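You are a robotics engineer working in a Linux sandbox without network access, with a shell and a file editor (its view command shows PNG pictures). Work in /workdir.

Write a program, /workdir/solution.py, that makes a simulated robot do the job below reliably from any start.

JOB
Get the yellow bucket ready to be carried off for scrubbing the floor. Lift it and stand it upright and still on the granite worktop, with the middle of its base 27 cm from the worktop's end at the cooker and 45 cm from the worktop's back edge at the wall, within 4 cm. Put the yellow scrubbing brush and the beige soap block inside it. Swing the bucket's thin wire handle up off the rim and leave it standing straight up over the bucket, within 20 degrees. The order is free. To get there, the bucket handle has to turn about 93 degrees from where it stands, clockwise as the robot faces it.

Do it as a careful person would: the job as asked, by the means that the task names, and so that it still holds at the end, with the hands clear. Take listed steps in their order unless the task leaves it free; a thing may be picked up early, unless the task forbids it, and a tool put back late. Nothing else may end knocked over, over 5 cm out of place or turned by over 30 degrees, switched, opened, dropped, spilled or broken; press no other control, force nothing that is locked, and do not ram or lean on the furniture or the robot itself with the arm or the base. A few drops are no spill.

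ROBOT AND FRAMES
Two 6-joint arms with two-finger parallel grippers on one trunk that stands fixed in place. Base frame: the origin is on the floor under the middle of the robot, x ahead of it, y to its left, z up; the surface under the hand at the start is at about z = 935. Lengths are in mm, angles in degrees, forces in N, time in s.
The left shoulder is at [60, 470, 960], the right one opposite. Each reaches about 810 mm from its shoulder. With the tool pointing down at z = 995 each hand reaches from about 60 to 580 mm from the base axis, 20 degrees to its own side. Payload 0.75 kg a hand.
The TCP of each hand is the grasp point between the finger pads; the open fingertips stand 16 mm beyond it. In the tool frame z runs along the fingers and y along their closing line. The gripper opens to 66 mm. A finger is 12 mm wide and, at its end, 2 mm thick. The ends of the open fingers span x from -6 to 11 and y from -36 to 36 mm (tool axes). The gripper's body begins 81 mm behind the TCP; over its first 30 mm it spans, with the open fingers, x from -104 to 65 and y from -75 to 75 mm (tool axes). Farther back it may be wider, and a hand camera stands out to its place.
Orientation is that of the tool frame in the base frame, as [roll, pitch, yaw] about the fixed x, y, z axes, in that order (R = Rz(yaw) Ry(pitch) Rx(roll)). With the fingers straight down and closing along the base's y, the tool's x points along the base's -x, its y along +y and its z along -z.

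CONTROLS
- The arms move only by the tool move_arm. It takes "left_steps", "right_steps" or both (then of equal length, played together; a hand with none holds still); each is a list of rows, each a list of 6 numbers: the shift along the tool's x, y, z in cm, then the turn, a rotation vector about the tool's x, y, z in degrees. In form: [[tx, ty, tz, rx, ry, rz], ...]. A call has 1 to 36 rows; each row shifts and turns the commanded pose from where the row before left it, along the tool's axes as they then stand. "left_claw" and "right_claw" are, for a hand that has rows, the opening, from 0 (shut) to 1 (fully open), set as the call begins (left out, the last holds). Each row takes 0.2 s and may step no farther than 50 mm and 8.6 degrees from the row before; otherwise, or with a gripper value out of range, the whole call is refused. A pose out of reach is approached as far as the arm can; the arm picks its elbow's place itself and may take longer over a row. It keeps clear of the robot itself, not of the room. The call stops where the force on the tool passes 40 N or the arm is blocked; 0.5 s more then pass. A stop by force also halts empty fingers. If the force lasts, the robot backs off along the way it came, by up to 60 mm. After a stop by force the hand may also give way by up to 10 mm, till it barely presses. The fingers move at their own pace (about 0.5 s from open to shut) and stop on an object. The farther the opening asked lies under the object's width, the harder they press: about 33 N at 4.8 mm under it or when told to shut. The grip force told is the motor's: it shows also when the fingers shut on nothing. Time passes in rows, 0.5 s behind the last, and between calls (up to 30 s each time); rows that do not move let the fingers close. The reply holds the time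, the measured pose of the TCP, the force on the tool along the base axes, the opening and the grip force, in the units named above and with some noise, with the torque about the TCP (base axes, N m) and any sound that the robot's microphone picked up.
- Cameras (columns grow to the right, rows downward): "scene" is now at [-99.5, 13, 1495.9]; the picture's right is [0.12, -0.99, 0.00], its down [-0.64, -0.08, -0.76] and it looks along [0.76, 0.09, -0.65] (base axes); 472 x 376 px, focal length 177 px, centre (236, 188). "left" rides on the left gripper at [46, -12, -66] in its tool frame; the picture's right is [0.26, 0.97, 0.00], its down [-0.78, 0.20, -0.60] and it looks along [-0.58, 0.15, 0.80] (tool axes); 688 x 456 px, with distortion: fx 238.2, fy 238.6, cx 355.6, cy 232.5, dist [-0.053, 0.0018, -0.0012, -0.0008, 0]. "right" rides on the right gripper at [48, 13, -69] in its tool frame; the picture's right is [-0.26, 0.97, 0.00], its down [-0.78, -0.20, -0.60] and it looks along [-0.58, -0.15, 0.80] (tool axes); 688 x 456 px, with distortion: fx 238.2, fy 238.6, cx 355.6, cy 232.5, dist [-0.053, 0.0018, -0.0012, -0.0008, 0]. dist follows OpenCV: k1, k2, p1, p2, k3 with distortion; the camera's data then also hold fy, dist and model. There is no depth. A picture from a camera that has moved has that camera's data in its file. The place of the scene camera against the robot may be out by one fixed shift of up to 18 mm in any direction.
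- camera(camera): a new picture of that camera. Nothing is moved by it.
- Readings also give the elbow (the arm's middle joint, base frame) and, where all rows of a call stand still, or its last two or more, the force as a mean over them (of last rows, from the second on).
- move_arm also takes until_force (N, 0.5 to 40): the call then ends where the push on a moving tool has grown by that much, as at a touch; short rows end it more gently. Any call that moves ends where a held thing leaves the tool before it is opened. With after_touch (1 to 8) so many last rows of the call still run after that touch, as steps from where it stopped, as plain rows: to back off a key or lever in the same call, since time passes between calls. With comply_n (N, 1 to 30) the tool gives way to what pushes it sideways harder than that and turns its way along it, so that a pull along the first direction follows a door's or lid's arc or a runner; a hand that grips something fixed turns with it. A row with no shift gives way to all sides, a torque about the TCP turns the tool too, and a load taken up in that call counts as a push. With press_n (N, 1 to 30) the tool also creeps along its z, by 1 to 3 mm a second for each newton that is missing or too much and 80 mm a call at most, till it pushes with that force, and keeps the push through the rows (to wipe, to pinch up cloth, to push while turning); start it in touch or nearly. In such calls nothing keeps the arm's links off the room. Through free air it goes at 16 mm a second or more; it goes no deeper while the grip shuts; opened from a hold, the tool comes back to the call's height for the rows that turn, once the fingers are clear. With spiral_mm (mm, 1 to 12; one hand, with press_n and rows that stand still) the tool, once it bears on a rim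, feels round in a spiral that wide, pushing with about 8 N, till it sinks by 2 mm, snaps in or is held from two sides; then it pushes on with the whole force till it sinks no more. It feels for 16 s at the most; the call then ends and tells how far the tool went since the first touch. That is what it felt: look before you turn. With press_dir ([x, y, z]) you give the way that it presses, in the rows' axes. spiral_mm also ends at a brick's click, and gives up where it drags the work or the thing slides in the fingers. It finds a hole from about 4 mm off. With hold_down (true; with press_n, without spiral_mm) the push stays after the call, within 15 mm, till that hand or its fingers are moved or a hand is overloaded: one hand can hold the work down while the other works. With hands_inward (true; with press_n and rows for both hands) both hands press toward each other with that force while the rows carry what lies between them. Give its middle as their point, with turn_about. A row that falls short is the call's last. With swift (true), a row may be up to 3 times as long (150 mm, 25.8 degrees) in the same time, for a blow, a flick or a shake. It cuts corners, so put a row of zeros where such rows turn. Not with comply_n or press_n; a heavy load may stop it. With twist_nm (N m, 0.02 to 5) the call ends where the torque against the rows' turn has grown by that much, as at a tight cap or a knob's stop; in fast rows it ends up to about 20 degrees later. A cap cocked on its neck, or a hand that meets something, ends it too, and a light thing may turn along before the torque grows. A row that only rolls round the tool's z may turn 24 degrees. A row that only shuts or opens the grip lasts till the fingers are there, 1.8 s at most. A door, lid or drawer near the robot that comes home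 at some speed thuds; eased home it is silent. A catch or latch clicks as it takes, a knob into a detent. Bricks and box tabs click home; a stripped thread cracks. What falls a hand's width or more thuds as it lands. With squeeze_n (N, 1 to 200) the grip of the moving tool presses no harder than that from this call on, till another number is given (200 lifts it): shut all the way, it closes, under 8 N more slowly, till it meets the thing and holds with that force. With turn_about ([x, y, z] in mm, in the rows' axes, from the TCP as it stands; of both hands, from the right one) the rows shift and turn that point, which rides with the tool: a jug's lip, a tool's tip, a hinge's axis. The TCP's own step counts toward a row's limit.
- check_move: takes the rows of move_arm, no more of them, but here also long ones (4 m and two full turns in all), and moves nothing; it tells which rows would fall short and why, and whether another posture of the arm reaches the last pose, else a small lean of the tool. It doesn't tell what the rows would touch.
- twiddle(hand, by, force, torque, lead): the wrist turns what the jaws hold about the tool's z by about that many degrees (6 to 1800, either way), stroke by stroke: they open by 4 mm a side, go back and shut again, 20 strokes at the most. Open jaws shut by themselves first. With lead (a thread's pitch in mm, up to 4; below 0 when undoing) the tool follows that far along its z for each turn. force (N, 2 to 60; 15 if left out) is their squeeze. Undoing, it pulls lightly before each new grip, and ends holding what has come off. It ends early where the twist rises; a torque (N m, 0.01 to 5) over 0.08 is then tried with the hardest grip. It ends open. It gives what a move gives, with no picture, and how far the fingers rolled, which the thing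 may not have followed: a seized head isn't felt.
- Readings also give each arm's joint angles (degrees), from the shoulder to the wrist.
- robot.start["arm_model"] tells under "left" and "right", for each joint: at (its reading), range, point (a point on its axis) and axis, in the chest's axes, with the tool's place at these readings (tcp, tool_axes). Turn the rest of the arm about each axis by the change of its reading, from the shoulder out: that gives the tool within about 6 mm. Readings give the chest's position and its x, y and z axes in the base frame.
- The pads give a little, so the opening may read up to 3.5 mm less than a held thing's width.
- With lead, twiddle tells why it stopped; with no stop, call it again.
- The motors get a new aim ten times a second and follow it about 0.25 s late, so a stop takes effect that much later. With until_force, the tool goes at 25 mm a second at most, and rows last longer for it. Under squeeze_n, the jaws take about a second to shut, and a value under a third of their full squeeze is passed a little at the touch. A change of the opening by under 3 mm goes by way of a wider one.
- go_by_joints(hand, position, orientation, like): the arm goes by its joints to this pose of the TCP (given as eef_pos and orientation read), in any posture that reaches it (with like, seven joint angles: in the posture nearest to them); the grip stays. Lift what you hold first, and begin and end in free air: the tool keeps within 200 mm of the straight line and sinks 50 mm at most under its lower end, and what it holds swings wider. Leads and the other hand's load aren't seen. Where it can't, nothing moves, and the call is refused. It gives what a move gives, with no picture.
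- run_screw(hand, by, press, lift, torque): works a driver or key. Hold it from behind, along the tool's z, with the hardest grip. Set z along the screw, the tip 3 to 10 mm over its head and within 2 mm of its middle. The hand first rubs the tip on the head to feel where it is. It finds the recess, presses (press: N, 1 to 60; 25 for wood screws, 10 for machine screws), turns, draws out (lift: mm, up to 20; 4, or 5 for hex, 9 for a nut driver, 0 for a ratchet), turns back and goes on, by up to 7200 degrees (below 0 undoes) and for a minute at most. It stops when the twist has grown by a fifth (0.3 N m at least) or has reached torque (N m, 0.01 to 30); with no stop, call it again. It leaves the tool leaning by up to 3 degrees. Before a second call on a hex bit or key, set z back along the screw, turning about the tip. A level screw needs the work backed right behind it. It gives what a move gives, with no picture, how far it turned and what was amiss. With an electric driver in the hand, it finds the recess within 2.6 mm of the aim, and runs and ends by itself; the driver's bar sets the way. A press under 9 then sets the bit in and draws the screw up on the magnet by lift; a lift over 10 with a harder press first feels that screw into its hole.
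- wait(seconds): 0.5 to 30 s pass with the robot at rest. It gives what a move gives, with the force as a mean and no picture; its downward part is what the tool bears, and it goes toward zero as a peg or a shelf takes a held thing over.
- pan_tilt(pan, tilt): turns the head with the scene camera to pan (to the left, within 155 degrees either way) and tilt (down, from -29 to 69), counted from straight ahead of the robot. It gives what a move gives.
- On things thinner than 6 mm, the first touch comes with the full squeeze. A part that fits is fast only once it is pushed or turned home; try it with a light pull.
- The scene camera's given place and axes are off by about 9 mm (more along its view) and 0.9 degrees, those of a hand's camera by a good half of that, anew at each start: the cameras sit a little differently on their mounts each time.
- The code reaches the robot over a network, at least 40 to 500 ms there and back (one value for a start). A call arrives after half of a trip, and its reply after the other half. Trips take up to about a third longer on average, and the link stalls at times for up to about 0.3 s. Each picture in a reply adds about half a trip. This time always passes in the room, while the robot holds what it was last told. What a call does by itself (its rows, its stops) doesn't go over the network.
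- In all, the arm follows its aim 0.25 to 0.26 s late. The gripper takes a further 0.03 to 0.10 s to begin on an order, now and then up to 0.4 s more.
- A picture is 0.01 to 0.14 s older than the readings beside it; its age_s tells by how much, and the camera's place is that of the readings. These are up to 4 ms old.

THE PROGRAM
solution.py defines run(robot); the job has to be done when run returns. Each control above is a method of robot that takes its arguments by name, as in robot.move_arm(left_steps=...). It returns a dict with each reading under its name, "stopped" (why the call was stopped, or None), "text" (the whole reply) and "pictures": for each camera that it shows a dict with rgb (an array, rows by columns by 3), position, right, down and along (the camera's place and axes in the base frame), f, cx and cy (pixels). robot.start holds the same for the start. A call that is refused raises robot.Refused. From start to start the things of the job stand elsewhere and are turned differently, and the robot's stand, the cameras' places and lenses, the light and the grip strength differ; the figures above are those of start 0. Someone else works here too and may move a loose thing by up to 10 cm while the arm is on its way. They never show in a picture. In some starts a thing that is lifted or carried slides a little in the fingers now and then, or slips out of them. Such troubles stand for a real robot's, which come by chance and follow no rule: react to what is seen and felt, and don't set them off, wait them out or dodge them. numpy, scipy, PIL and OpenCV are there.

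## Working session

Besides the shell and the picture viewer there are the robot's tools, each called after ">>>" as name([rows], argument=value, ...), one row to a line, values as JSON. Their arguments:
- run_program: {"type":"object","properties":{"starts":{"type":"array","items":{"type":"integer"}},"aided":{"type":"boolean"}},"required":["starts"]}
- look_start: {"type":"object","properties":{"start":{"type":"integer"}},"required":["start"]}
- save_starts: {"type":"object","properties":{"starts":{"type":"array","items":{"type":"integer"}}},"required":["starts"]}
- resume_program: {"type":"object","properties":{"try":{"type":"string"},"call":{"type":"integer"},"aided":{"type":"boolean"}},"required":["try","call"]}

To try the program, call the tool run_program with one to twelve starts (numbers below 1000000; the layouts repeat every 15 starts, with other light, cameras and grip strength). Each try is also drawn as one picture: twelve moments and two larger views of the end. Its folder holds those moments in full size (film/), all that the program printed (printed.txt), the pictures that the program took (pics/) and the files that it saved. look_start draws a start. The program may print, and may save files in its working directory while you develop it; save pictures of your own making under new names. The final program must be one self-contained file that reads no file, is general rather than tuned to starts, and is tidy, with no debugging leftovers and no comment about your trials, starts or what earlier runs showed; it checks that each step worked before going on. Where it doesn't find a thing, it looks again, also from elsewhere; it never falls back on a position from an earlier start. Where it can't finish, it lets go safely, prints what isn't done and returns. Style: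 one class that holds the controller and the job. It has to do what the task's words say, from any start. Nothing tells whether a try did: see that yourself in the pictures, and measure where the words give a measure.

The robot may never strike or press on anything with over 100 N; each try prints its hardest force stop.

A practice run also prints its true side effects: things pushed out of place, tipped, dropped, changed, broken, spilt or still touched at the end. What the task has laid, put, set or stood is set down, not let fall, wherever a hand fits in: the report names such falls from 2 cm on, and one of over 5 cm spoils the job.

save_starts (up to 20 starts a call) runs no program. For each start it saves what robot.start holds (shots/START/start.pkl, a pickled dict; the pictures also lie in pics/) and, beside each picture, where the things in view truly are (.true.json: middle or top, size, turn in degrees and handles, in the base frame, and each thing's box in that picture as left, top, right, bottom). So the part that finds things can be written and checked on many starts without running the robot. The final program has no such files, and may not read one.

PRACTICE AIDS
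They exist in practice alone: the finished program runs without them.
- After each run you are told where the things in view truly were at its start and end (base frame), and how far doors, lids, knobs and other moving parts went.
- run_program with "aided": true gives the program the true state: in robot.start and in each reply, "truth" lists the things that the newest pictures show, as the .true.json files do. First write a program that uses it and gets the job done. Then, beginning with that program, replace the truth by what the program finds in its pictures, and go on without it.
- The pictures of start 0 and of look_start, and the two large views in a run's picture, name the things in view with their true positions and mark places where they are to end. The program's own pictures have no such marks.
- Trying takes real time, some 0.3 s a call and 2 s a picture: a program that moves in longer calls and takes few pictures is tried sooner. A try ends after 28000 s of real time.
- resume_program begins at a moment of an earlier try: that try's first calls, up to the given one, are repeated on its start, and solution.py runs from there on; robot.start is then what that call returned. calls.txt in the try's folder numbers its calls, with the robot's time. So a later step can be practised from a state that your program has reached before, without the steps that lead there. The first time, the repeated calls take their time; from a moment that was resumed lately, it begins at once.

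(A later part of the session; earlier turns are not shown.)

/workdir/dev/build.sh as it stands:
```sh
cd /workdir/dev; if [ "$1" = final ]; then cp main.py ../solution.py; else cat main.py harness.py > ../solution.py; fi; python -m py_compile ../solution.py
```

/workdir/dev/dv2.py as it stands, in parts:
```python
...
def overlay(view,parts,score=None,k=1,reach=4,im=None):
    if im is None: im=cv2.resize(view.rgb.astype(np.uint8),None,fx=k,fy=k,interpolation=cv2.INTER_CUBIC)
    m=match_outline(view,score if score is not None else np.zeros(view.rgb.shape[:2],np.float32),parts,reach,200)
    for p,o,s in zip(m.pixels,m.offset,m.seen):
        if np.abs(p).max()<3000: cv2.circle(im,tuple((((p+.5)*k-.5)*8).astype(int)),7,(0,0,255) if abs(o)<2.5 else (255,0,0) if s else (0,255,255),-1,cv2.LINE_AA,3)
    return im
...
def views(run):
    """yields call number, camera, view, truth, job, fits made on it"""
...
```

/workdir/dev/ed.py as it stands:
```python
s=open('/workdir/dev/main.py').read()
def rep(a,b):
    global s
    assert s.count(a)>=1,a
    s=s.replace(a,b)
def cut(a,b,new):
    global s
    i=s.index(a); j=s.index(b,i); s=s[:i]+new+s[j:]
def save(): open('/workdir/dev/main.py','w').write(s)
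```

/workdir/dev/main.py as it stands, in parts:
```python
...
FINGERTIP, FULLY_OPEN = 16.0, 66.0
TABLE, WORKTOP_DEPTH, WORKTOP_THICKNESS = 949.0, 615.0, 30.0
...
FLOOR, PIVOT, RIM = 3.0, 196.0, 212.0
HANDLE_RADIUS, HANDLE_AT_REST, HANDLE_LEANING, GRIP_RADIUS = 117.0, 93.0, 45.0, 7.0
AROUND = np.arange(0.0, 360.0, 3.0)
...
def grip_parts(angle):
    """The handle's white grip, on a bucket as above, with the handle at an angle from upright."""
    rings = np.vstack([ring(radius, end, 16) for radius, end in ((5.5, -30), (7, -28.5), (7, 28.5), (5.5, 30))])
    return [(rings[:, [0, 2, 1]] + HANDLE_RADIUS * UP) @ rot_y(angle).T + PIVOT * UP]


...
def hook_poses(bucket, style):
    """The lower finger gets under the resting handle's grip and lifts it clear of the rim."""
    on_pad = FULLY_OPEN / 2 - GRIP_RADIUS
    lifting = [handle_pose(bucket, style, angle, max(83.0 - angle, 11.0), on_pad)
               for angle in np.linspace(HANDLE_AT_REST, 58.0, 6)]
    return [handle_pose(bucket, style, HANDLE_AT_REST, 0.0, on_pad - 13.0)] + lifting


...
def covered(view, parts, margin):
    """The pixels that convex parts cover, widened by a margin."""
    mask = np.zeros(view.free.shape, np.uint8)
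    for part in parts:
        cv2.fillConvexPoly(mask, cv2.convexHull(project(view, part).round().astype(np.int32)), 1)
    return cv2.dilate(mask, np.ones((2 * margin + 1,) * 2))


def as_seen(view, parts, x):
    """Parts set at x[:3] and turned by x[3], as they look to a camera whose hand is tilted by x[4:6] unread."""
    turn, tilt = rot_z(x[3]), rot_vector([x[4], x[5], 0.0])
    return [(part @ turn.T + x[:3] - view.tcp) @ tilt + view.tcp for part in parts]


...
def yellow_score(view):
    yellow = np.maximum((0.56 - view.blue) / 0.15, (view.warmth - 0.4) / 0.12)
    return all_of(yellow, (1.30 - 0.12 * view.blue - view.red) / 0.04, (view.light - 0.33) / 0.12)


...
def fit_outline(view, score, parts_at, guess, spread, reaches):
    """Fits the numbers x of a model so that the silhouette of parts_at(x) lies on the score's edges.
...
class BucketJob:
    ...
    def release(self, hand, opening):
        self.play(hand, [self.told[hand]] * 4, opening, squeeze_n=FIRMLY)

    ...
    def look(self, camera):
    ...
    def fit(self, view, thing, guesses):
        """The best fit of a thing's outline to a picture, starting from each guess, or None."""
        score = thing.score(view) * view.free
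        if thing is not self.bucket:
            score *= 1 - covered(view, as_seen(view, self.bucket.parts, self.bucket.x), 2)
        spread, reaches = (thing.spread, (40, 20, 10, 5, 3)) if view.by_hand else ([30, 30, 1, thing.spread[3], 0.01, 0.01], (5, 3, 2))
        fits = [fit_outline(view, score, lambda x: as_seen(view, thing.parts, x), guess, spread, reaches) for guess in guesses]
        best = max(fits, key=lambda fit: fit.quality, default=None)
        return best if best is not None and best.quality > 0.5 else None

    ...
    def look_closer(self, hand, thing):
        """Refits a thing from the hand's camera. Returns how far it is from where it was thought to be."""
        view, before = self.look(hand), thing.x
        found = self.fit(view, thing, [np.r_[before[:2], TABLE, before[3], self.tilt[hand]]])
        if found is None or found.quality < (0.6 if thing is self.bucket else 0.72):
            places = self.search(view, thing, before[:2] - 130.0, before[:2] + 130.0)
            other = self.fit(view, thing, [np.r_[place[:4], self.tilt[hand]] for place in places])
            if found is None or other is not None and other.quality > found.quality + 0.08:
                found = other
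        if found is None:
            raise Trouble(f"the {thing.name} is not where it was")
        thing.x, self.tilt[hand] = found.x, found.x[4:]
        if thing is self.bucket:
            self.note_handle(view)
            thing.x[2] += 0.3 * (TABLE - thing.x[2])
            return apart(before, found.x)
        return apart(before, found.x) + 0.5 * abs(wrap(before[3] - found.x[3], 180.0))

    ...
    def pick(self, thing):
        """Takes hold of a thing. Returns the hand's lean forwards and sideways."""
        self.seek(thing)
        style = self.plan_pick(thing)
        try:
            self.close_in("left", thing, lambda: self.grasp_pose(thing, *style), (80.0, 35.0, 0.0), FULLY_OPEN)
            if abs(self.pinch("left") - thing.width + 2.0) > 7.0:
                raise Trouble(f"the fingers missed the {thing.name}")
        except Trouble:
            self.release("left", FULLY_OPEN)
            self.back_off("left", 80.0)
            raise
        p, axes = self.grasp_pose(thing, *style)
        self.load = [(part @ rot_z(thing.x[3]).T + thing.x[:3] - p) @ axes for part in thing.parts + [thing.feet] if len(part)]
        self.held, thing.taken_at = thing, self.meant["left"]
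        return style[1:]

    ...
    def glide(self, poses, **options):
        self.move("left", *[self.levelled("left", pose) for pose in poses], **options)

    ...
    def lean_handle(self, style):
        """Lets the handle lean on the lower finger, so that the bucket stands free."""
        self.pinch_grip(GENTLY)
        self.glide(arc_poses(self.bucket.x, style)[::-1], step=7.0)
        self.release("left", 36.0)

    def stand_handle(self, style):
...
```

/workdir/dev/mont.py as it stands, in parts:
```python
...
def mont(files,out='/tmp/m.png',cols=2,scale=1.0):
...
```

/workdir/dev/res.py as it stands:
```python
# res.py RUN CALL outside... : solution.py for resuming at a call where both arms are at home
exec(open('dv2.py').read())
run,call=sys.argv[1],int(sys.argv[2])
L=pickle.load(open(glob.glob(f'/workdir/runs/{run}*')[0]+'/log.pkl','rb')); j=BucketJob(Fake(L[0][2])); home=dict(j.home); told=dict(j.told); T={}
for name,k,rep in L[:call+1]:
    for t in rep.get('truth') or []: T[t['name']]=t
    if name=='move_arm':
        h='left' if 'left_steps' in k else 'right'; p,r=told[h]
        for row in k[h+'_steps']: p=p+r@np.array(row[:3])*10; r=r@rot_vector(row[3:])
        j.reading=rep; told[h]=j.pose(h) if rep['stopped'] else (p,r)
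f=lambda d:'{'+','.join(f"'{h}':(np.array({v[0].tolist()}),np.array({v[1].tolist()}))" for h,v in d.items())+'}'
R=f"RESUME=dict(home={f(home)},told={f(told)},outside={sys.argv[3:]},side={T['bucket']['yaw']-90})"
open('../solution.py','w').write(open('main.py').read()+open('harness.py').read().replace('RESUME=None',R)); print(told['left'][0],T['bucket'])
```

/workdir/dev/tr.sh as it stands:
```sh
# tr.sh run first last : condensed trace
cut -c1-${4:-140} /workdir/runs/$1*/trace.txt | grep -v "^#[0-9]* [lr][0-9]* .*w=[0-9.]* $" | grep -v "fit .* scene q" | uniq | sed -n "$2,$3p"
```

```bash
cd /workdir/dev
cat > k6.py <<'EOF'
exec(open('dv2.py').read())
ims=[]
for n,c,v,T,j,F in views('015_start2'):
    if n in (15,28,46):
        b=T['bucket']; x=np.r_[b['centre'][:2],949,b['yaw']-90,0,-7]
        sc=yellow_score(v)*v.free
        f=fit_outline(v,sc,lambda x:as_seen(v,j.bucket.parts,x),x,j.bucket.spread,(40,20,10,5,3)); print(n,f.quality,f.x-np.r_[x[:4],0,0])
        ims+=[overlay(v,as_seen(v,j.bucket.parts,f.x),sc),np.dstack([((sc+1)*127).astype(np.uint8)]*3)]
mont(ims[0::2]+ims[1::2],cols=3,scale=0.8)
EOF
python k6.py
```

```text
15 0.731253358393883 [-0.4 -1.  -9.7  1.5 -0.1 -6.4]
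28 0.4670401847697804 [ 5.3 -0.8 -4.2  2.8  0.3 -8.2]
46 0.6469790371646413 [ 3.  -3.7 -6.6  1.4  0.1 -6.8]
```

View /tmp/m.png

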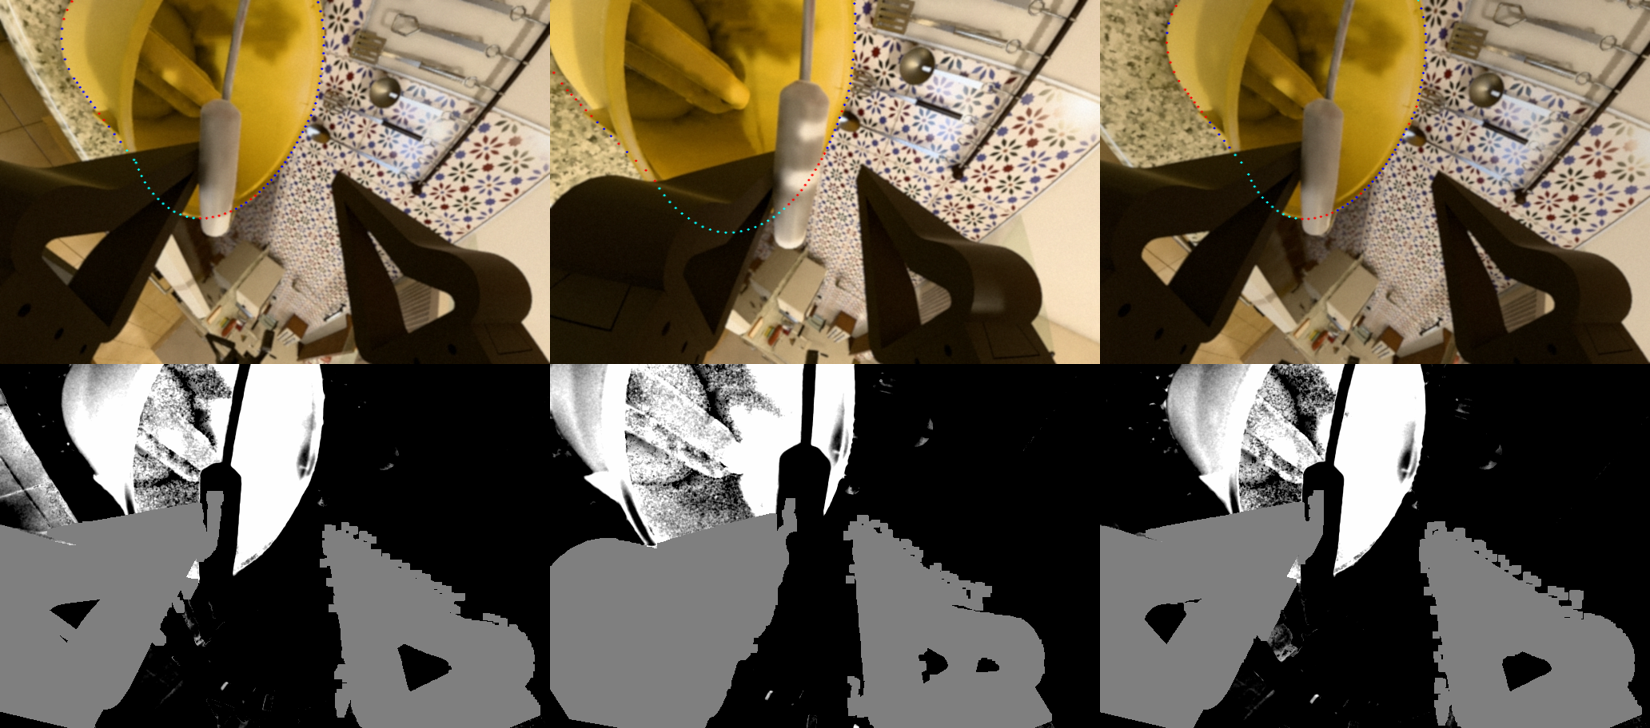

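```bash
cd /workdir/dev && python - <<'EOF'
exec(open('ed.py').read())
rep("HANDLE_RADIUS, HANDLE_AT_REST, HANDLE_LEANING, GRIP_RADIUS = 117.0, 93.0, 45.0, 7.0","HANDLE_RADIUS, GRIP_RADIUS = 117.0, 7.0\nHANDLE_AT_REST, HANDLE_HOOKED, HANDLE_PINCHED = 93.0, 58.0, 45.0")
rep("HANDLE_LEANING","HANDLE_PINCHED")
rep("np.linspace(HANDLE_AT_REST, 58.0, 6)","np.linspace(HANDLE_AT_REST, HANDLE_HOOKED, 6)")
rep("max(83.0 - angle, 11.0)","max(52.0 - angle / 1.8, 11.0)")
rep('''        self.release("left", 36.0)
''','''        self.release("left", FULLY_OPEN)
        self.glide(hook_poses(self.bucket.x, style)[-1:], step=5.0)
''')
rep('''        view, before = self.look(hand), thing.x
        found = self.fit(view, thing, [np.r_[before[:2], TABLE, before[3], self.tilt[hand]]])
''','''        view, before = self.look(hand), thing.x
        guess = np.r_[before[:2], TABLE, before[3], self.tilt[hand]]
        if self.handle_up:
            view.free *= 1 - covered(view, as_seen(view, grip_parts(HANDLE_HOOKED), guess), 15)
        found = self.fit(view, thing, [guess])
''')
rep("best.quality > 0.5 else None","best.quality > 0.45 else None")
save()
EOF
bash build.sh
```

```text
(no output)
```

>>> run_program(starts=[3,9,4,1], aided=true)

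```text
start 3: the program ran to its end; ended at 238 s after 121 calls; force stops 0; side effects: none; picture: runs/016_start3/film.png
truly, at the start (base frame, mm): bucket middle [479.0, -122.0, 1055.0], turned 91.0 degrees; far worktop top [510.0, 170.0, 949.0], turned -90.0 degrees; scrubbing brush middle [527.0, 330.0, 991.0], turned -162.0 degrees; soap block middle [373.0, 265.0, 968.0], turned -164.0 degrees; front left burner knob middle [318.0, -473.0, 832.0], turned to 0.0 degrees (shut 0.0, open 180.0); back left burner knob middle [318.0, -545.0, 832.0], turned to 0.0 degrees (shut 0.0, open 180.0); oven dial middle [318.0, -340.0, 832.0], turned to 0.0 degrees (shut 0.0, open 240.0); middle burner knob middle [318.0, -618.0, 832.0], turned to 0.0 degrees (shut 0.0, open 180.0); cooker glass lid middle [542.0, -675.0, 940.0], turned to -0.0 degrees (shut 0.0, open 90.0); oven light button middle [323.0, -750.0, 850.0], slid to -0.0 (shut 0.0, open 3.0)
truly, at the end (base frame, mm): bucket middle [487.0, 60.0, 1055.0], turned -160.0 degrees; far worktop top [510.0, 170.0, 949.0], turned -90.0 degrees; scrubbing brush middle [482.0, 63.0, 1032.0], turned 135.0 degrees; bucket handle middle [483.0, 69.0, 1251.0], turned to 4.9 degrees (shut 93.0, open -93.0); front left burner knob middle [318.0, -473.0, 832.0], turned to 0.0 degrees (shut 0.0, open 180.0); back left burner knob middle [318.0, -545.0, 832.0], turned to 0.0 degrees (shut 0.0, open 180.0); oven dial middle [318.0, -340.0, 832.0], turned to 0.0 degrees (shut 0.0, open 240.0); middle burner knob middle [318.0, -618.0, 832.0], turned to 0.0 degrees (shut 0.0, open 180.0); cooker glass lid middle [542.0, -675.0, 940.0], turned to -0.0 degrees (shut 0.0, open 90.0); oven light button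 middle [323.0, -750.0, 850.0], slid to -0.0 (shut 0.0, open 3.0)
truly, parts that move: front left burner knob turns from 0 (shut) to 180 (open) degrees: 0 at the start, 0 to 0 on the way, 0 at the end; back left burner knob turns from 0 (shut) to 180 (open) degrees: 0 at the start, 0 to 0 on the way, 0 at the end; oven dial turns from 0 (shut) to 240 (open) degrees: 0 at the start, 0 to 0 on the way, 0 at the end; middle burner knob turns from 0 (shut) to 180 (open) degrees: 0 at the start, 0 to 0 on the way, 0 at the end; cooker glass lid turns from 0 (shut) to 90 (open) degrees: -0 at the start, -0 to -0 on the way, -0 at the end; oven light button slides from 0 (shut) to 3 (open) mm: -0 at the start, -0 to -0 on the way, -0 at the end; bucket handle turns from 93 (shut) to -93 (open) degrees: 93 at the start, 3.7 to 93 on the way, 4.9 at the end; top green drawer slides from 0 (shut) to 390 (open) mm: 0 at the start, 0 to 0 on the way, 0 at the end
The bucket stands ready.
 B[487,60,1055]y-160t0 S[489,59,971]y134t0 R[482,63,1032]y135t0 H5

start 9: the program ran to its end; ended at 790 s after 358 calls; force stops 0; side effects: none; picture: runs/016_start9/film.png
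truly, at the start (base frame, mm): bucket middle [464.0, -80.0, 1055.0], turned -8.0 degrees; far worktop top [510.0, 170.0, 949.0], turned -90.0 degrees; scrubbing brush middle [660.0, 317.0, 991.0], turned -172.0 degrees; soap block middle [441.0, 295.0, 968.0], turned -79.0 degrees; bucket handle middle [449.0, -185.0, 1139.0], turned to 93.0 degrees (shut 93.0, open -93.0); front left burner knob middle [318.0, -473.0, 832.0], turned to 0.0 degrees (shut 0.0, open 180.0); back left burner knob middle [318.0, -545.0, 832.0], turned to 0.0 degrees (shut 0.0, open 180.0); oven dial middle [318.0, -340.0, 832.0], turned to 0.0 degrees (shut 0.0, open 240.0); middle burner knob middle [318.0, -618.0, 832.0], turned to 0.0 degrees (shut 0.0, open 180.0); cooker glass lid middle [542.0, -675.0, 940.0], turned to -0.0 degrees (shut 0.0, open 90.0); oven light button middle [323.0, -750.0, 850.0], slid to -0.0 (shut 0.0, open 3.0)
truly, at the end (base frame, mm): bucket middle [391.0, 102.0, 1055.0], turned -109.0 degrees; scrubbing brush middle [391.0, 98.0, 1032.0], turned 134.0 degrees; soap block middle [393.0, 101.0, 971.0], turned -39.0 degrees; bucket handle middle [388.0, 103.0, 1251.0], turned to 1.5 degrees (shut 93.0, open -93.0); front left burner knob middle [318.0, -473.0, 832.0], turned to 0.0 degrees (shut 0.0, open 180.0); back left burner knob middle [318.0, -545.0, 832.0], turned to 0.0 degrees (shut 0.0, open 180.0); oven dial middle [318.0, -340.0, 832.0], turned to 0.0 degrees (shut 0.0, open 240.0); middle burner knob middle [318.0, -618.0, 832.0], turned to 0.0 degrees (shut 0.0, open 180.0); cooker glass lid middle [542.0, -675.0, 940.0], turned to -0.0 degrees (shut 0.0, open 90.0); oven light button middle [323.0, -750.0, 850.0], slid to -0.0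 (shut 0.0, open 3.0)
truly, parts that move: bucket handle turns from 93 (shut) to -93 (open) degrees: 93 at the start, 1.5 to 93 on the way, 1.5 at the end; front left burner knob turns from 0 (shut) to 180 (open) degrees: 0 at the start, 0 to 0 on the way, 0 at the end; back left burner knob turns from 0 (shut) to 180 (open) degrees: 0 at the start, 0 to 0 on the way, 0 at the end; oven dial turns from 0 (shut) to 240 (open) degrees: 0 at the start, 0 to 0 on the way, 0 at the end; middle burner knob turns from 0 (shut) to 180 (open) degrees: 0 at the start, 0 to 0 on the way, 0 at the end; cooker glass lid turns from 0 (shut) to 90 (open) degrees: -0 at the start, -0 to -0 on the way, -0 at the end; oven light button slides from 0 (shut) to 3 (open) mm: -0 at the start, -0 to -0 on the way, -0 at the end; top green drawer slides from 0 (shut) to 390 (open) mm: 0 at the start, 0 to 0 on the way, 0 at the end
Trying again: the brush has been moved
Trying again: the brush has been moved
Trying again: the brush has been moved
Trying again: the fingers do not hold the handle's grip
Trying again: the bucket has been moved
Trying again: the fingers do not hold the handle's grip
Trying again: the fingers do not hold the handle's grip
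Trying again: the bucket has been moved
Trying again: the bucket has been moved
Trying again: the bucket has been moved
Trying again: the bucket has been moved
Trying again: the fingers do not hold the handle's grip
Trying again: the fingers do not hold the handle's grip
Trying again: the bucket is not where it was
Trying again: the fingers do not hold the handle's grip
Trying again: the bucket has been moved
Trying again: the bucket has been moved
Trying again: the fingers do not hold the handle's grip
Trying again: the fingers do not hold the handle's grip
Trying again: the bucket has been moved
Not done: the bucket is not at its place
 B[391,102,1055]y-109t0 S[393,101,971]y-39t0 R[391,98,1032]y134t0 H2

start 4: the program ran to its end; ended at 243 s after 118 calls; force stops 0; side effects: none; picture: runs/016_start4/film.png
truly, at the start (base frame, mm): bucket middle [503.0, -98.0, 1055.0], turned 80.0 degrees; far worktop top [510.0, 170.0, 949.0], turned -90.0 degrees; scrubbing brush middle [652.0, 336.0, 991.0], turned 25.0 degrees; soap block middle [483.0, 268.0, 968.0], turned -42.0 degrees; front left burner knob middle [318.0, -473.0, 832.0], turned to 0.0 degrees (shut 0.0, open 180.0); back left burner knob middle [318.0, -545.0, 832.0], turned to 0.0 degrees (shut 0.0, open 180.0); oven dial middle [318.0, -340.0, 832.0], turned to 0.0 degrees (shut 0.0, open 240.0); middle burner knob middle [318.0, -618.0, 832.0], turned to 0.0 degrees (shut 0.0, open 180.0); cooker glass lid middle [542.0, -675.0, 940.0], turned to -0.0 degrees (shut 0.0, open 90.0); oven light button middle [323.0, -750.0, 850.0], slid to -0.0 (shut 0.0, open 3.0)
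truly, at the end (base frame, mm): bucket middle [489.0, 46.0, 1055.0], turned -174.0 degrees; far worktop top [510.0, 170.0, 949.0], turned -90.0 degrees; scrubbing brush middle [489.0, 48.0, 1032.0], turned -19.0 degrees; soap block middle [485.0, 49.0, 971.0], turned -17.0 degrees; bucket handle middle [488.0, 54.0, 1251.0], turned to 4.4 degrees (shut 93.0, open -93.0); front left burner knob middle [318.0, -473.0, 832.0], turned to 0.0 degrees (shut 0.0, open 180.0); back left burner knob middle [318.0, -545.0, 832.0], turned to 0.0 degrees (shut 0.0, open 180.0); oven dial middle [318.0, -340.0, 832.0], turned to 0.0 degrees (shut 0.0, open 240.0); middle burner knob middle [318.0, -618.0, 832.0], turned to 0.0 degrees (shut 0.0, open 180.0); cooker glass lid middle [542.0, -675.0, 940.0], turned to -0.0 degrees (shut 0.0, open 90.0); oven light button middle [323.0, -750.0, 850.0], slid to -0.0 (shut 0.0, open 3.0)
truly, parts that move: front left burner knob turns from 0 (shut) to 180 (open) degrees: 0 at the start, 0 to 0 on the way, 0 at the end; back left burner knob turns from 0 (shut) to 180 (open) degrees: 0 at the start, 0 to 0 on the way, 0 at the end; oven dial turns from 0 (shut) to 240 (open) degrees: 0 at the start, 0 to 0 on the way, 0 at the end; middle burner knob turns from 0 (shut) to 180 (open) degrees: 0 at the start, 0 to 0 on the way, 0 at the end; cooker glass lid turns from 0 (shut) to 90 (open) degrees: -0 at the start, -0 to -0 on the way, -0 at the end; oven light button slides from 0 (shut) to 3 (open) mm: -0 at the start, -0 to -0 on the way, -0 at the end; bucket handle turns from 93 (shut) to -93 (open) degrees: 93 at the start, 0.6 to 93 on the way, 4.4 at the end; top green drawer slides from 0 (shut) to 390 (open) mm: 0 at the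 start, 0 to 0 on the way, 0 at the end
Trying again: stopped in row 18 (left hand): the held thing left the tool; the commanded pose is now the measured one
The bucket stands ready.
 B[489,46,1055]y-174t0 S[485,49,971]y-17t0 R[489,48,1032]y-19t0 H4

start 1: the program ran to its end; ended at 818 s after 311 calls; force stops 0; side effects: none; picture: runs/016_start1/film.png
truly, at the start (base frame, mm): bucket middle [543.0, -84.0, 1055.0], turned -90.0 degrees; far worktop top [460.0, 170.0, 949.0], turned -90.0 degrees; scrubbing brush middle [543.0, 310.0, 991.0], turned -1.0 degrees; soap block middle [385.0, 255.0, 968.0], turned -176.0 degrees; bucket handle middle [437.0, -85.0, 1139.0], turned to 93.0 degrees (shut 93.0, open -93.0); front left burner knob middle [268.0, -473.0, 832.0], turned to 0.0 degrees (shut 0.0, open 180.0); back left burner knob middle [268.0, -545.0, 832.0], turned to 0.0 degrees (shut 0.0, open 180.0); oven dial middle [268.0, -340.0, 832.0], turned to 0.0 degrees (shut 0.0, open 240.0); cooker glass lid middle [492.0, -675.0, 940.0], turned to -0.0 degrees (shut 0.0, open 90.0); middle burner knob middle [268.0, -618.0, 832.0], turned to 0.0 degrees (shut 0.0, open 180.0); coffee cup middle [692.0, 636.0, 1196.0], turned 71.0 degrees
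truly, at the end (base frame, mm): bucket middle [387.0, 59.0, 1055.0], turned -120.0 degrees; scrubbing brush middle [388.0, 65.0, 1032.0], turned -51.0 degrees; bucket handle middle [376.0, 65.0, 1251.0], turned to 6.5 degrees (shut 93.0, open -93.0); front left burner knob middle [268.0, -473.0, 832.0], turned to 0.0 degrees (shut 0.0, open 180.0); back left burner knob middle [268.0, -545.0, 832.0], turned to 0.0 degrees (shut 0.0, open 180.0); oven dial middle [268.0, -340.0, 832.0], turned to 0.0 degrees (shut 0.0, open 240.0); cooker glass lid middle [492.0, -675.0, 940.0], turned to -0.0 degrees (shut 0.0, open 90.0); middle burner knob middle [268.0, -618.0, 832.0], turned to 0.0 degrees (shut 0.0, open 180.0); coffee cup middle [692.0, 636.0, 1196.0], turned 71.0 degrees
truly, parts that move: bucket handle turns from 93 (shut) to -93 (open) degrees: 93 at the start, -1.1 to 93 on the way, 6.5 at the end; front left burner knob turns from 0 (shut) to 180 (open) degrees: 0 at the start, 0 to 0 on the way, 0 at the end; back left burner knob turns from 0 (shut) to 180 (open) degrees: 0 at the start, 0 to 0 on the way, 0 at the end; oven dial turns from 0 (shut) to 240 (open) degrees: 0 at the start, 0 to 0 on the way, 0 at the end; cooker glass lid turns from 0 (shut) to 90 (open) degrees: -0 at the start, -0 to -0 on the way, -0 at the end; middle burner knob turns from 0 (shut) to 180 (open) degrees: 0 at the start, 0 to 0 on the way, 0 at the end; top green drawer slides from 0 (shut) to 390 (open) mm: 0 at the start, 0 to 0 on the way, 0 at the end
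Trying again: the fingers do not hold the handle's grip
Trying again: the fingers do not hold the handle's grip
Trying again: the fingers do not hold the handle's grip
Trying again: the fingers do not hold the handle's grip
Trying again: the fingers do not hold the handle's grip
Trying again: the fingers do not hold the handle's grip
Trying again: the fingers do not hold the handle's grip
Trying again: the bucket has been moved
Trying again: the bucket has been moved
Trying again: the bucket has been moved
Trying again: the bucket has been moved
Trying again: the bucket has been moved
Trying again: the bucket has been moved
Trying again: the bucket has been moved
Trying again: the bucket has been moved
Trying again: the bucket has been moved
Trying again: the bucket has been moved
Trying again: the bucket has been moved
Trying again: the bucket has been moved
Trying again: the bucket has been moved
Trying again: the bucket has been moved
Not done: the bucket is not at its place
 B[387,59,1055]y-120t0 S[386,61,971]y130t0 R[388,65,1032]y-51t0 H6
```

```bash
cd /workdir/dev; f(){ cut -c1-135 ../runs/$1/trace.txt; }; f 016_start9 | awk '/stow \[.brush/{c++} c>=1' | grep -v "scene q" | grep -v "^#[0-9]* [lr][0-9]* .*w=66.0 $" | head -95; echo; f 016_start1 | awk '/finish/{c++} c>=1' | head -62
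```

```text
#52 stow ['brush']
#54 fit bucket hand q0.83 err=[4 1 -0] yaw 1 tilt [-3 1]
#56 fit brush hand q0.87 err=[2 -1 -3] yaw -2 tilt [-3 -0]
#56 plan_pick -> ((366.0), 35, 0)
#57 l7 [612 306 1088] e=[1 -1 1] w=66.0 R[733,332,991]y-173t0
#58 fit brush none
#58 fit brush hand q0.84 err=[4 -4 -1] yaw -1 tilt [-3 -0]
#60 TROUBLE in stow: the brush has been moved
#62 goal [507 51] bucket [437 83] handle [158 2] up False
#62 stow ['brush']
#64 fit bucket hand q0.84 err=[4 2 -0] yaw 2 tilt [-3 0]
#66 fit brush hand q0.81 err=[-1 -2 -1] yaw -2 tilt [-3 -0]
#66 plan_pick -> ((365.4), 45, -20)
#68 fit brush hand q0.81 err=[2 -5 -5] yaw -3 tilt [-3 -1]
#71 fit brush hand q0.63 err=[1 -5 -4] yaw -3 tilt [-4 -1]
#71 fit brush hand q0.73 err=[-53 -9 -3] yaw 175 tilt [-3 -1]
#73 TROUBLE in stow: the brush has been moved
#75 goal [507 53] bucket [437 83] handle [158 2] up False
#75 stow ['brush']
#77 fit bucket hand q0.84 err=[4 2 -0] yaw 1 tilt [-3 0]
#79 fit brush hand q0.81 err=[-1 -2 -1] yaw -2 tilt [-3 -0]
#79 plan_pick -> ((365.3), 45, -20)
#81 fit brush hand q0.81 err=[2 -5 -5] yaw -3 tilt [-3 -1]
#85 fit brush hand q0.61 err=[1 -5 -4] yaw -3 tilt [-3 -1]
#85 fit brush hand q0.70 err=[-85 -10 -0] yaw -4 tilt [-3 -1]
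#87 TROUBLE in stow: the brush has been moved
#89 goal [507 53] bucket [437 83] handle [158 2] up False
#89 stow ['brush']
#91 fit bucket hand q0.85 err=[4 1 -0] yaw 1 tilt [-3 0]
#93 fit brush hand q0.75 err=[-1 -2 -1] yaw -2 tilt [-3 -0]
#93 plan_pick -> ((365.2), 45, -20)
#95 fit brush hand q0.79 err=[2 -5 -5] yaw -3 tilt [-3 -1]
#100 fit brush hand q0.65 err=[1 -6 -5] yaw -3 tilt [-4 -1]
#100 fit brush hand q0.72 err=[-97 -12 -1] yaw -2 tilt [-3 -1]
#105 fit brush hand q0.65 err=[-0 -5 -5] yaw -2 tilt [-4 -1]
#105 fit brush hand q0.69 err=[-80 -12 -4] yaw -2 tilt [-3 -1]
#106 l4 [728 326 1021] e=[-1 0 1] w=24.2 R[732,333,991]y-173t0
#107 l5 [728 326 1071] e=[-1 0 1] w=24.2 R[732,332,1041]y-174t0
#108 l25 [418 92 1276] e=[1 -1 0] w=24.2 R[422,96,1249]y135t10
#110 l3 [420 90 1244] e=[-0 -0 -2] w=24.2 R[423,95,1216]y134t11
#111 l19 [437 71 1084] e=[-0 -0 -6] w=24.2 R[435,81,1057]y133t22
#112 l4 [437 72 1084] e=[-0 0 -5] w=42.1 R[433,80,1032]y131t0
#113 l12 [414 92 1284] e=[-3 -1 8] w=42.1 
#114 l20 [303 471 1160] e=[2 1 2] w=42.1 
#115 goal [508 51] bucket [437 83] handle [158 2] up False
#115 finish []
#115 plan_swing -> (0, 1)
#117 fit bucket hand q0.65 err=[4 -6 5] yaw 0 tilt [-3 2]
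#119 fit bucket hand q0.72 err=[-1 -2 2] yaw 1 tilt [-3 3]
#121 fit bucket hand q0.76 err=[-0 -5 2] yaw 2 tilt [-4 3]
#122 grip -> [431 83 957 155 -4 3]
#124 l2 [336 125 1170] e=[-0 -2 -0] w=66.0 H92
#125 l13 [355 117 1237] e=[-1 -0 1] w=66.0 H56
#125 stand_handle [(0, 1)]
#126 fit bucket hand q0.73 err=[-1 -8 2] yaw 0 tilt [-5 3]
#127 l4 [364 105 1225] e=[0 -0 -1] w=66.0 H60
#128 l8 [363 102 1221] e=[-1 -3 -5] w=11.2 H47
#129 l18 [438 72 1260] e=[-2 -1 2] w=9.4 B[432,86,1055]y-116t0 R[431,83,1032]y128t0 H3
#130 haul [(0, 1)]
#131 l4 [440 71 1260] e=[-0 -1 2] w=9.1 B[432,87,1055]y-116t0
#131 TROUBLE in haul: the fingers do not hold the handle's grip
#133 TROUBLE in finish: the fingers do not hold the handle's grip
#135 goal [507 51] bucket [434 86] handle [157 2] up True
#135 finish []
#135 plan_swing -> (0, 1)
#137 fit bucket hand q0.57 err=[-7 -2 2] yaw 3 tilt [-3 4]
#137 fit bucket hand q0.63 err=[-6 -9 3] yaw 4 tilt [-4 4]
#141 fit bucket none
#141 fit bucket hand q0.49 err=[36 -33 -3] yaw 3 tilt [-5 1]
#143 TROUBLE in finish: the bucket has been moved
#145 goal [507 51] bucket [434 86] handle [157 2] up True
#145 finish []
#145 plan_swing -> (0, 1)
#147 fit bucket hand q0.66 err=[-4 -6 3] yaw 4 tilt [-4 4]
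#150 fit bucket hand q0.45 err=[-0 -7 1] yaw 2 tilt [-3 4]
#150 fit bucket hand q0.53 err=[37 -36 -3] yaw 3 tilt [-5 1]
#152 lean_handle [(0, 1)]
#153 l8 [439 77 1260] e=[1 -1 -1] w=10.1 
#153 TROUBLE in lean_handle: the fingers do not hold the handle's grip
#155 TROUBLE in finish: the fingers do not hold the handle's grip
#157 goal [507 53] bucket [434 86] handle [157 2] up True
#157 finish []
#157 plan_swing -> (0, 1)
#159 fit bucket hand q0.57 err=[-7 -3 1] yaw 3 tilt [-3 4]
#159 fit bucket hand q0.60 err=[-6 -8 2] yaw 4 tilt [-4 4]
#162 fit bucket hand q0.45 err=[-2 -4 1] yaw 3 tilt [-3 4]
#162 fit bucket hand q0.51 err=[36 -34 -3] yaw 3 tilt [-5 1]
#165 lean_handle [(0, 1)]
#166 l8 [436 82 1261] e=[-1 2 0] w=10.9 H4
#167 l19 [362 113 1221] e=[2 0 -4] w=10.1 B[426,88,1055]y-112t0 R[425,85,1032]y132t0 H47
#168 l4 [360 114 1222] e=[0 2 -3] w=65.8 H61
#169 l2 [355 116 1227] e=[1 1 -1] w=65.8 H59
#169 stand_handle [(0, 1)]
#170 fit bucket hand q0.72 err=[-2 -6 3] yaw 1 tilt [-5 3]
#171 l1 [356 112 1224] e=[1 1 -3] w=65.8 H60

#60 finish []
#60 plan_swing -> (0, 1)
#61 l31 [226 135 1208] e=[-2 -3 -3] w=65.7 
#62 fit bucket hand q0.67 err=[-2 -0 6] yaw 5 tilt [-1 4]
#63 l4 [259 121 1186] e=[-1 -3 -2] w=65.7 
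#64 l2 [260 122 1184] e=[-1 -2 -4] w=65.7 
#65 l2 [260 123 1187] e=[-0 -1 -0] w=65.7 
#66 fit bucket hand q0.66 err=[-2 -4 7] yaw 2 tilt [-2 3]
#67 l4 [290 108 1164] e=[1 1 -0] w=65.7 
#68 fit bucket hand q0.77 err=[-3 -4 4] yaw 3 tilt [-2 3]
#69 grip -> [394 55 959 148 -2 3]
#70 l7 [306 112 1171] e=[-0 2 -1] w=66.1 
#71 l2 [306 110 1172] e=[-0 -0 -0] w=66.1 H92
#72 l13 [324 100 1240] e=[-0 2 2] w=65.7 H55
#72 stand_handle [(0, 1)]
#73 fit bucket hand q0.79 err=[-4 -6 5] yaw 1 tilt [-3 3]
#74 l4 [329 90 1230] e=[-0 2 2] w=65.7 H58
#75 l2 [329 87 1227] e=[0 -1 -1] w=65.7 H60
#76 l8 [328 86 1223] e=[-0 -2 -5] w=11.8 H48
#77 l18 [398 45 1261] e=[-1 -0 1] w=9.5 B[397,60,1056]y-125t1 R[398,65,1033]y-56t1 H4
#78 fit bucket scene q0.93 err=[-11 1 0] yaw 5 tilt [-0 0]
#78 haul [(0, 1)]
#79 l4 [399 45 1262] e=[-1 -0 1] w=9.1 R[399,65,1033]y-56t1
#79 TROUBLE in haul: the fingers do not hold the handle's grip
#80 l4 [401 46 1263] e=[2 1 2] w=66.1 B[397,60,1055]y-125t0 R[399,65,1032]y-56t0 H5
#81 l6 [341 81 1271] e=[1 1 0] w=66.1 
#81 TROUBLE in finish: the fingers do not hold the handle's grip
#82 l32 [302 470 1160] e=[2 -1 2] w=66.1 
#83 fit bucket scene q0.90 err=[-9 2 1] yaw 3 tilt [-0 0]
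#83 goal [439 53] bucket [388 62] handle [149 4] up True
#83 finish []
#83 plan_swing -> (0, 1)
#84 l35 [299 110 1276] e=[-3 -3 -1] w=66.1 
#85 fit bucket hand q0.84 err=[-8 -3 8] yaw 3 tilt [-1 3]
#86 l4 [333 86 1273] e=[-3 -2 -3] w=66.1 
#87 l2 [336 87 1277] e=[0 -1 2] w=66.1 
#88 fit bucket hand q0.48 err=[1 -14 4] yaw -1 tilt [-2 2]
#88 fit bucket hand q0.53 err=[19 -31 2] yaw -2 tilt [-3 1]
#89 l13 [405 42 1264] e=[0 0 0] w=66.1 S[396,62,971]y125t0
#89 lean_handle [(0, 1)]
#90 l8 [406 39 1259] e=[2 -3 -4] w=7.2 B[394,59,1055]y-125t0 S[394,61,972]y125t0 R[396,65,1032]y-56t0 H2
#90 TROUBLE in lean_handle: the fingers do not hold the handle's grip
#91 l4 [407 39 1260] e=[3 -2 -3] w=65.7 S[394,61,971]y125t0 H3
#92 l6 [345 75 1274] e=[-0 -1 0] w=65.7 
#92 TROUBLE in finish: the fingers do not hold the handle's grip
#93 l31 [301 470 1159] e=[1 -1 2] w=65.7 
#94 fit bucket scene q0.91 err=[-8 2 1] yaw 5 tilt [-0 0]
#94 goal [439 53] bucket [386 61] handle [149 4] up True
#94 finish []
#94 plan_swing -> (0, 1)
#95 l36 [296 108 1276] e=[-3 -4 -1] w=65.7 
#96 fit bucket hand q0.84 err=[-8 -2 8] yaw 2 tilt [-0 3]
#97 l4 [330 86 1273] e=[-3 -3 -2] w=65.7 
#98 l2 [333 87 1274] e=[0 -1 -1] w=65.7 
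#99 fit bucket hand q0.49 err=[-4 -11 4] yaw -2 tilt [-2 3]
#99 fit bucket none
#100 l12 [397 44 1262] e=[-0 -0 -1] w=65.7 
#100 lean_handle [(0, 1)]
#101 l8 [399 42 1261] e=[2 -2 -2] w=9.5 B[394,58,1055]y-125t0 S[394,60,971]y125t0 R[396,64,1032]y-56t0 H2
#101 TROUBLE in lean_handle: the fingers do not hold the handle's grip
#102 l4 [399 42 1261] e=[2 -2 -2] w=65.7 
#103 l6 [338 79 1272] e=[0 -0 -1] w=65.7 
```

```bash
cd /workdir/dev && bash tr.sh 016_start4 1 100 150; bash tr.sh 016_start3 1 100 150 | tail -32
```

```text
#3 goal [498 45] bucket [508 -101] handle [-12 27] up False
#3 carry_by_rim []
#3 plan_rim_carry -> ('right', (140, -40, 1), 70)
#4 r22 [389 -66 1216] e=[-2 1 1] w=55.9 B[503,-98,1055]y80t0 S[483,268,968]y-42t0 R[652,336,991]y25t0
#5 fit bucket hand q0.90 err=[-2 -2 -3] yaw -1 tilt [-2 -2]
#7 fit bucket hand q0.88 err=[1 0 -3] yaw -4 tilt [-1 -2]
#7 plan_rim_carry -> ('right', (140, -40, 1), 70)
#9 r4 [433 -26 1145] e=[2 -1 1] w=4.0 B[513,-87,1056]y89t1
#10 r4 [431 -24 1175] e=[-1 2 -5] w=3.8 B[514,-92,1094]y87t4
#11 r25 [338 10 1174] e=[1 0 -5] w=3.8 B[434,66,1085]y157t3
#12 r7 [336 7 1148] e=[-1 -3 7] w=3.8 B[431,65,1060]y157t4
#13 r4 [338 7 1147] e=[0 -3 5] w=56.5 B[434,66,1055]y157t0
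#16 goal [498 45] bucket [438 65] handle [68 11] up False
#16 stow ['soap']
#17 l21 [396 109 1220] e=[-0 -0 -1] w=66.0 H93
#18 fit bucket hand q0.84 err=[1 3 1] yaw 2 tilt [1 -1]
#20 fit soap hand q0.94 err=[5 1 -2] yaw -0 tilt [1 -1]
#20 plan_pick -> ((317.5), 15, 0)
#22 fit soap hand q0.96 err=[3 -2 -2] yaw -1 tilt [0 -1]
#24 fit soap hand q0.89 err=[2 -2 -2] yaw -1 tilt [0 -1]
#26 fit soap hand q0.89 err=[2 -1 -2] yaw -0 tilt [0 -1]
#27 l4 [484 268 974] e=[1 0 -0] w=52.0 S[484,268,968]y-42t0
#28 l5 [482 268 1021] e=[-2 -0 -3] w=52.0 S[481,268,1015]y-42t0
#29 l35 [420 80 1233] e=[-3 -2 -4] w=52.0 S[421,78,1228]y-46t25
#31 l4 [419 81 1194] e=[-2 -2 1] w=52.0 S[419,80,1188]y-46t16
#32 l24 [432 71 986] e=[-2 1 -2] w=52.0 S[431,71,980]y-46t0
#33 l4 [431 71 985] e=[-2 1 -2] w=66.0 S[431,70,971]y-46t0
#36 goal [498 45] bucket [438 65] handle [69 5] up False
#36 stow ['brush']
#38 fit bucket hand q0.85 err=[0 3 1] yaw 2 tilt [0 -1]
#40 fit brush hand q0.91 err=[3 -1 0] yaw -0 tilt [0 -1]
#40 plan_pick -> ((24.5), 25, -15)
#42 fit brush hand q0.98 err=[4 0 -1] yaw -0 tilt [-0 -1]
#44 fit brush hand q0.97 err=[3 0 -1] yaw -0 tilt [-0 -1]
#48 fit brush hand q0.91 err=[3 1 -2] yaw 0 tilt [0 -1]
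#50 l5 [652 336 1072] e=[0 1 -2] w=24.1 R[652,336,1038]y25t0
#51 l23 [407 85 1296] e=[1 -2 -2] w=24.1 R[420,78,1267]y-43t26
#53 l4 [402 82 1255] e=[1 -1 -1] w=24.1 R[411,78,1223]y-45t17
#54 l21 [434 61 1075] e=[1 0 -2] w=24.1 R[433,67,1042]y-48t11
#55 l4 [433 61 1073] e=[1 1 -3] w=42.1 R[434,68,1032]y-47t0
#58 goal [498 45] bucket [438 65] handle [70 4] up False
#58 finish []
#58 plan_swing -> (-15, -1)
#60 fit bucket hand q0.60 err=[-3 7 -1] yaw 1 tilt [1 1]
#60 fit bucket hand q0.57 err=[-3 7 -2] yaw 2 tilt [1 1]
#64 fit bucket hand q0.60 err=[-2 5 -3] yaw 2 tilt [1 1]
#67 fit bucket hand q0.51 err=[-2 4 -2] yaw 3 tilt [0 1]
#67 fit bucket hand q0.54 err=[-2 4 -3] yaw 2 tilt [0 1]
#68 grip -> [429 69 952 68 0 1]
#70 l2 [467 165 1164] e=[-0 -1 -0] w=66.0 H91
#71 l13 [462 144 1231] e=[1 -1 1] w=66.0 H56
#71 stand_handle [(-15, -1)]
#72 fit bucket hand q0.49 err=[0 4 -2] yaw 1 tilt [1 1]
#72 fit bucket hand q0.46 err=[27 -40 -2] yaw 5 tilt [-3 -5]
#73 l2 [463 141 1223] e=[1 0 0] w=66.0 H60
#74 l8 [462 141 1224] e=[-0 0 1] w=13.2 S[432,70,971]y-46t0 H46
#75 l18 [438 72 1255] e=[4 9 0] w=10.7 stopped in row 18 (left hand): the held thing left the tool; the commaB[436,67,1055]y157t0 S[433,72,971]y-46t0 
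#75 TROUBLE in stand_handle: stopped in row 18 (left hand): the held thing left the tool; the commanded pose is now the measured one
#76 l4 [439 73 1254] e=[1 1 -1] w=65.5 R[436,69,1032]y-47t0 H39
#77 l6 [442 142 1270] e=[-2 1 3] w=65.7 B[444,86,1055]y163t0 S[441,90,971]y-40t0 R[444,88,1032]y-41t0 H30
#77 TROUBLE in finish: stopped in row 18 (left hand): the held thing left the tool; the commanded pose is now the measured one
#78 l15 [301 474 1163] e=[1 4 6] w=65.5 B[445,89,1055]y166t0 S[442,93,971]y-38t0 R[445,91,1032]y-39t0 H93
#79 goal [498 45] bucket [449 89] handle [71 2] up False
#79 finish []
#79 plan_swing -> (-15, -1)
#81 fit bucket hand q0.61 err=[-3 7 -2] yaw -4 tilt [1 1]
#86 fit bucket hand q0.64 err=[-3 6 -3] yaw -3 tilt [1 1]
#89 fit bucket hand q0.55 err=[-2 4 -3] yaw -0 tilt [0 2]
#89 fit bucket hand q0.54 err=[-2 4 -3] yaw -0 tilt [0 2]
#90 grip -> [441 93 954 76 0 2]
#92 l2 [465 195 1165] e=[1 1 -1] w=65.5 H92
#93 l13 [462 174 1232] e=[1 1 1] w=65.5 H56
#93 stand_handle [(-15, -1)]
#94 fit bucket hand q0.52 err=[3 4 0] yaw 0 tilt [0 -0]
#94 fit bucket none
#95 l3 [469 165 1226] e=[0 -0 1] w=65.5 H58
#96 l8 [471 165 1223] e=[2 -1 -1] w=12.8 H46
#97 l18 [449 86 1258] e=[1 1 1] w=11.8 B[444,90,1055]y167t0 S[442,95,971]y-37t0 R[444,93,1032]y-38t0 H3
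#98 haul [(-15, -1)]
#99 l4 [449 86 1258] e=[1 1 1] w=10.9 S[441,95,971]y-37t0
#100 l4 [448 84 1287] e=[2 -2 -9] w=10.9 B[440,88,1084]y167t2 S[436,91,1000]y-37t2 R[440,90,1061]y-38t2 H1
#101 l9 [499 38 1286] e=[0 -3 -10] w=10.9 B[491,41,1083]y-176t2 S[486,42,999]y-19t2 R[490,43,1060]y-21t2
#102 l7 [496 38 1258] e=[-3 -3 -0] w=10.9 B[490,40,1055]y-176t0 S[486,43,971]y-19t0 R[490,42,1032]y-21t0 H4
#103 lean_handle [(-15, -1)]
#105 l20 [488 115 1223] e=[-2 -4 -2] w=11.1 B[490,46,1055]y-174t0 S[485,49,971]y-18t0 R[489,48,1032]y-19t0 H44
#106 l4 [488 117 1224] e=[-1 -1 -0] w=65.8 B[489,46,1055]y-174t0 H58
#107 l2 [487 124 1227] e=[-0 -1 -0] w=65.8 H57
#107 stand_handle [(-15, -1)]
#108 fit bucket hand q0.66 err=[0 4 -1] yaw -3 tilt [1 1]
#109 l2 [486 126 1223] e=[-1 1 -0] w=65.8 H60
#110 l8 [485 127 1224] e=[-1 2 0] w=12.9 B[490,46,1055]y-174t0 H46
#111 l18 [492 44 1258] e=[-0 1 2] w=11.4 B[489,46,1055]y-174t0 S[485,49,971]y-17t0 R[488,48,1032]y-19t0 H4
#113 l4 [492 44 1258] e=[0 1 2] w=66.0 R[489,48,1032]y-19t0
#118 goal [498 45] bucket [497 46] handle [93 2] up True
#118 mounts [(([2., -0., -3]), 0.68), (([0., 1., -2]), 0.61)]
#82 goal [493 51] bucket [427 83] handle [113 3] up False
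#82 finish []
#82 plan_swing -> (0, -1)
#84 fit bucket hand q0.75 err=[-6 6 4] yaw 2 tilt [2 1]
#86 fit bucket hand q0.68 err=[-5 6 4] yaw 2 tilt [2 1]
#89 fit bucket hand q0.67 err=[-3 5 5] yaw 3 tilt [2 1]
#90 grip -> [421 88 960 110 2 1]
#92 l2 [387 185 1175] e=[1 -0 1] w=66.0 B[429,84,1055]y-160t0 R[424,86,1032]y136t0 H90
#94 l2 [384 186 1172] e=[-1 0 -1] w=66.0 H92
#95 l13 [392 163 1235] e=[-1 -2 -3] w=66.0 H58
#95 stand_handle [(0, -1)]
#96 fit bucket hand q0.66 err=[-0 13 7] yaw -1 tilt [4 0]
#97 l3 [398 163 1224] e=[-2 -3 -5] w=66.0 H63
#98 l2 [399 167 1228] e=[-0 -0 -1] w=66.0 H62
#99 l8 [400 168 1228] e=[0 2 -1] w=13.2 R[425,87,1032]y135t0 H48
#100 l18 [430 94 1265] e=[-1 4 4] w=11.8 B[429,84,1055]y-159t0 S[431,83,971]y134t0 R[425,87,1032]y136t0 H6
#101 haul [(0, -1)]
#103 l4 [432 90 1292] e=[0 -0 -8] w=11.0 B[428,83,1081]y-160t1 S[429,81,997]y134t1 R[423,86,1058]y136t1 H4
#104 l9 [499 59 1291] e=[1 1 -9] w=11.0 B[495,51,1080]y-159t1 S[496,49,996]y134t1 R[490,53,1057]y136t1
#105 l7 [496 61 1266] e=[-2 3 4] w=11.0 B[494,50,1055]y-160t0 S[496,49,971]y134t0 R[490,53,1032]y136t0 H6
#106 lean_handle [(0, -1)]
#107 l8 [495 61 1266] e=[-2 3 4] w=11.5 R[490,53,1032]y135t0
#108 l19 [462 134 1225] e=[-1 1 -4] w=11.0 B[487,60,1055]y-160t0 S[489,58,971]y133t0 R[482,62,1032]y135t0 H48
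#109 l4 [461 135 1225] e=[-2 2 -4] w=65.8 H62
#110 l2 [459 141 1233] e=[-1 1 2] w=65.8 H58
#110 stand_handle [(0, -1)]
#111 fit bucket hand q0.64 err=[-2 11 6] yaw 1 tilt [3 1]
#112 l2 [456 142 1227] e=[1 1 -1] w=65.8 H62
#113 l8 [455 143 1228] e=[-0 2 -1] w=13.0 H48
#114 l18 [486 67 1266] e=[-2 3 5] w=11.5 S[489,59,971]y134t0 R[482,63,1032]y135t0 H5
#121 goal [493 51] bucket [483 60] handle [113 2] up True
#121 mounts [(([2., 4., 0]), 0.68), (([-1., 5., -2]), 0.63)]
```

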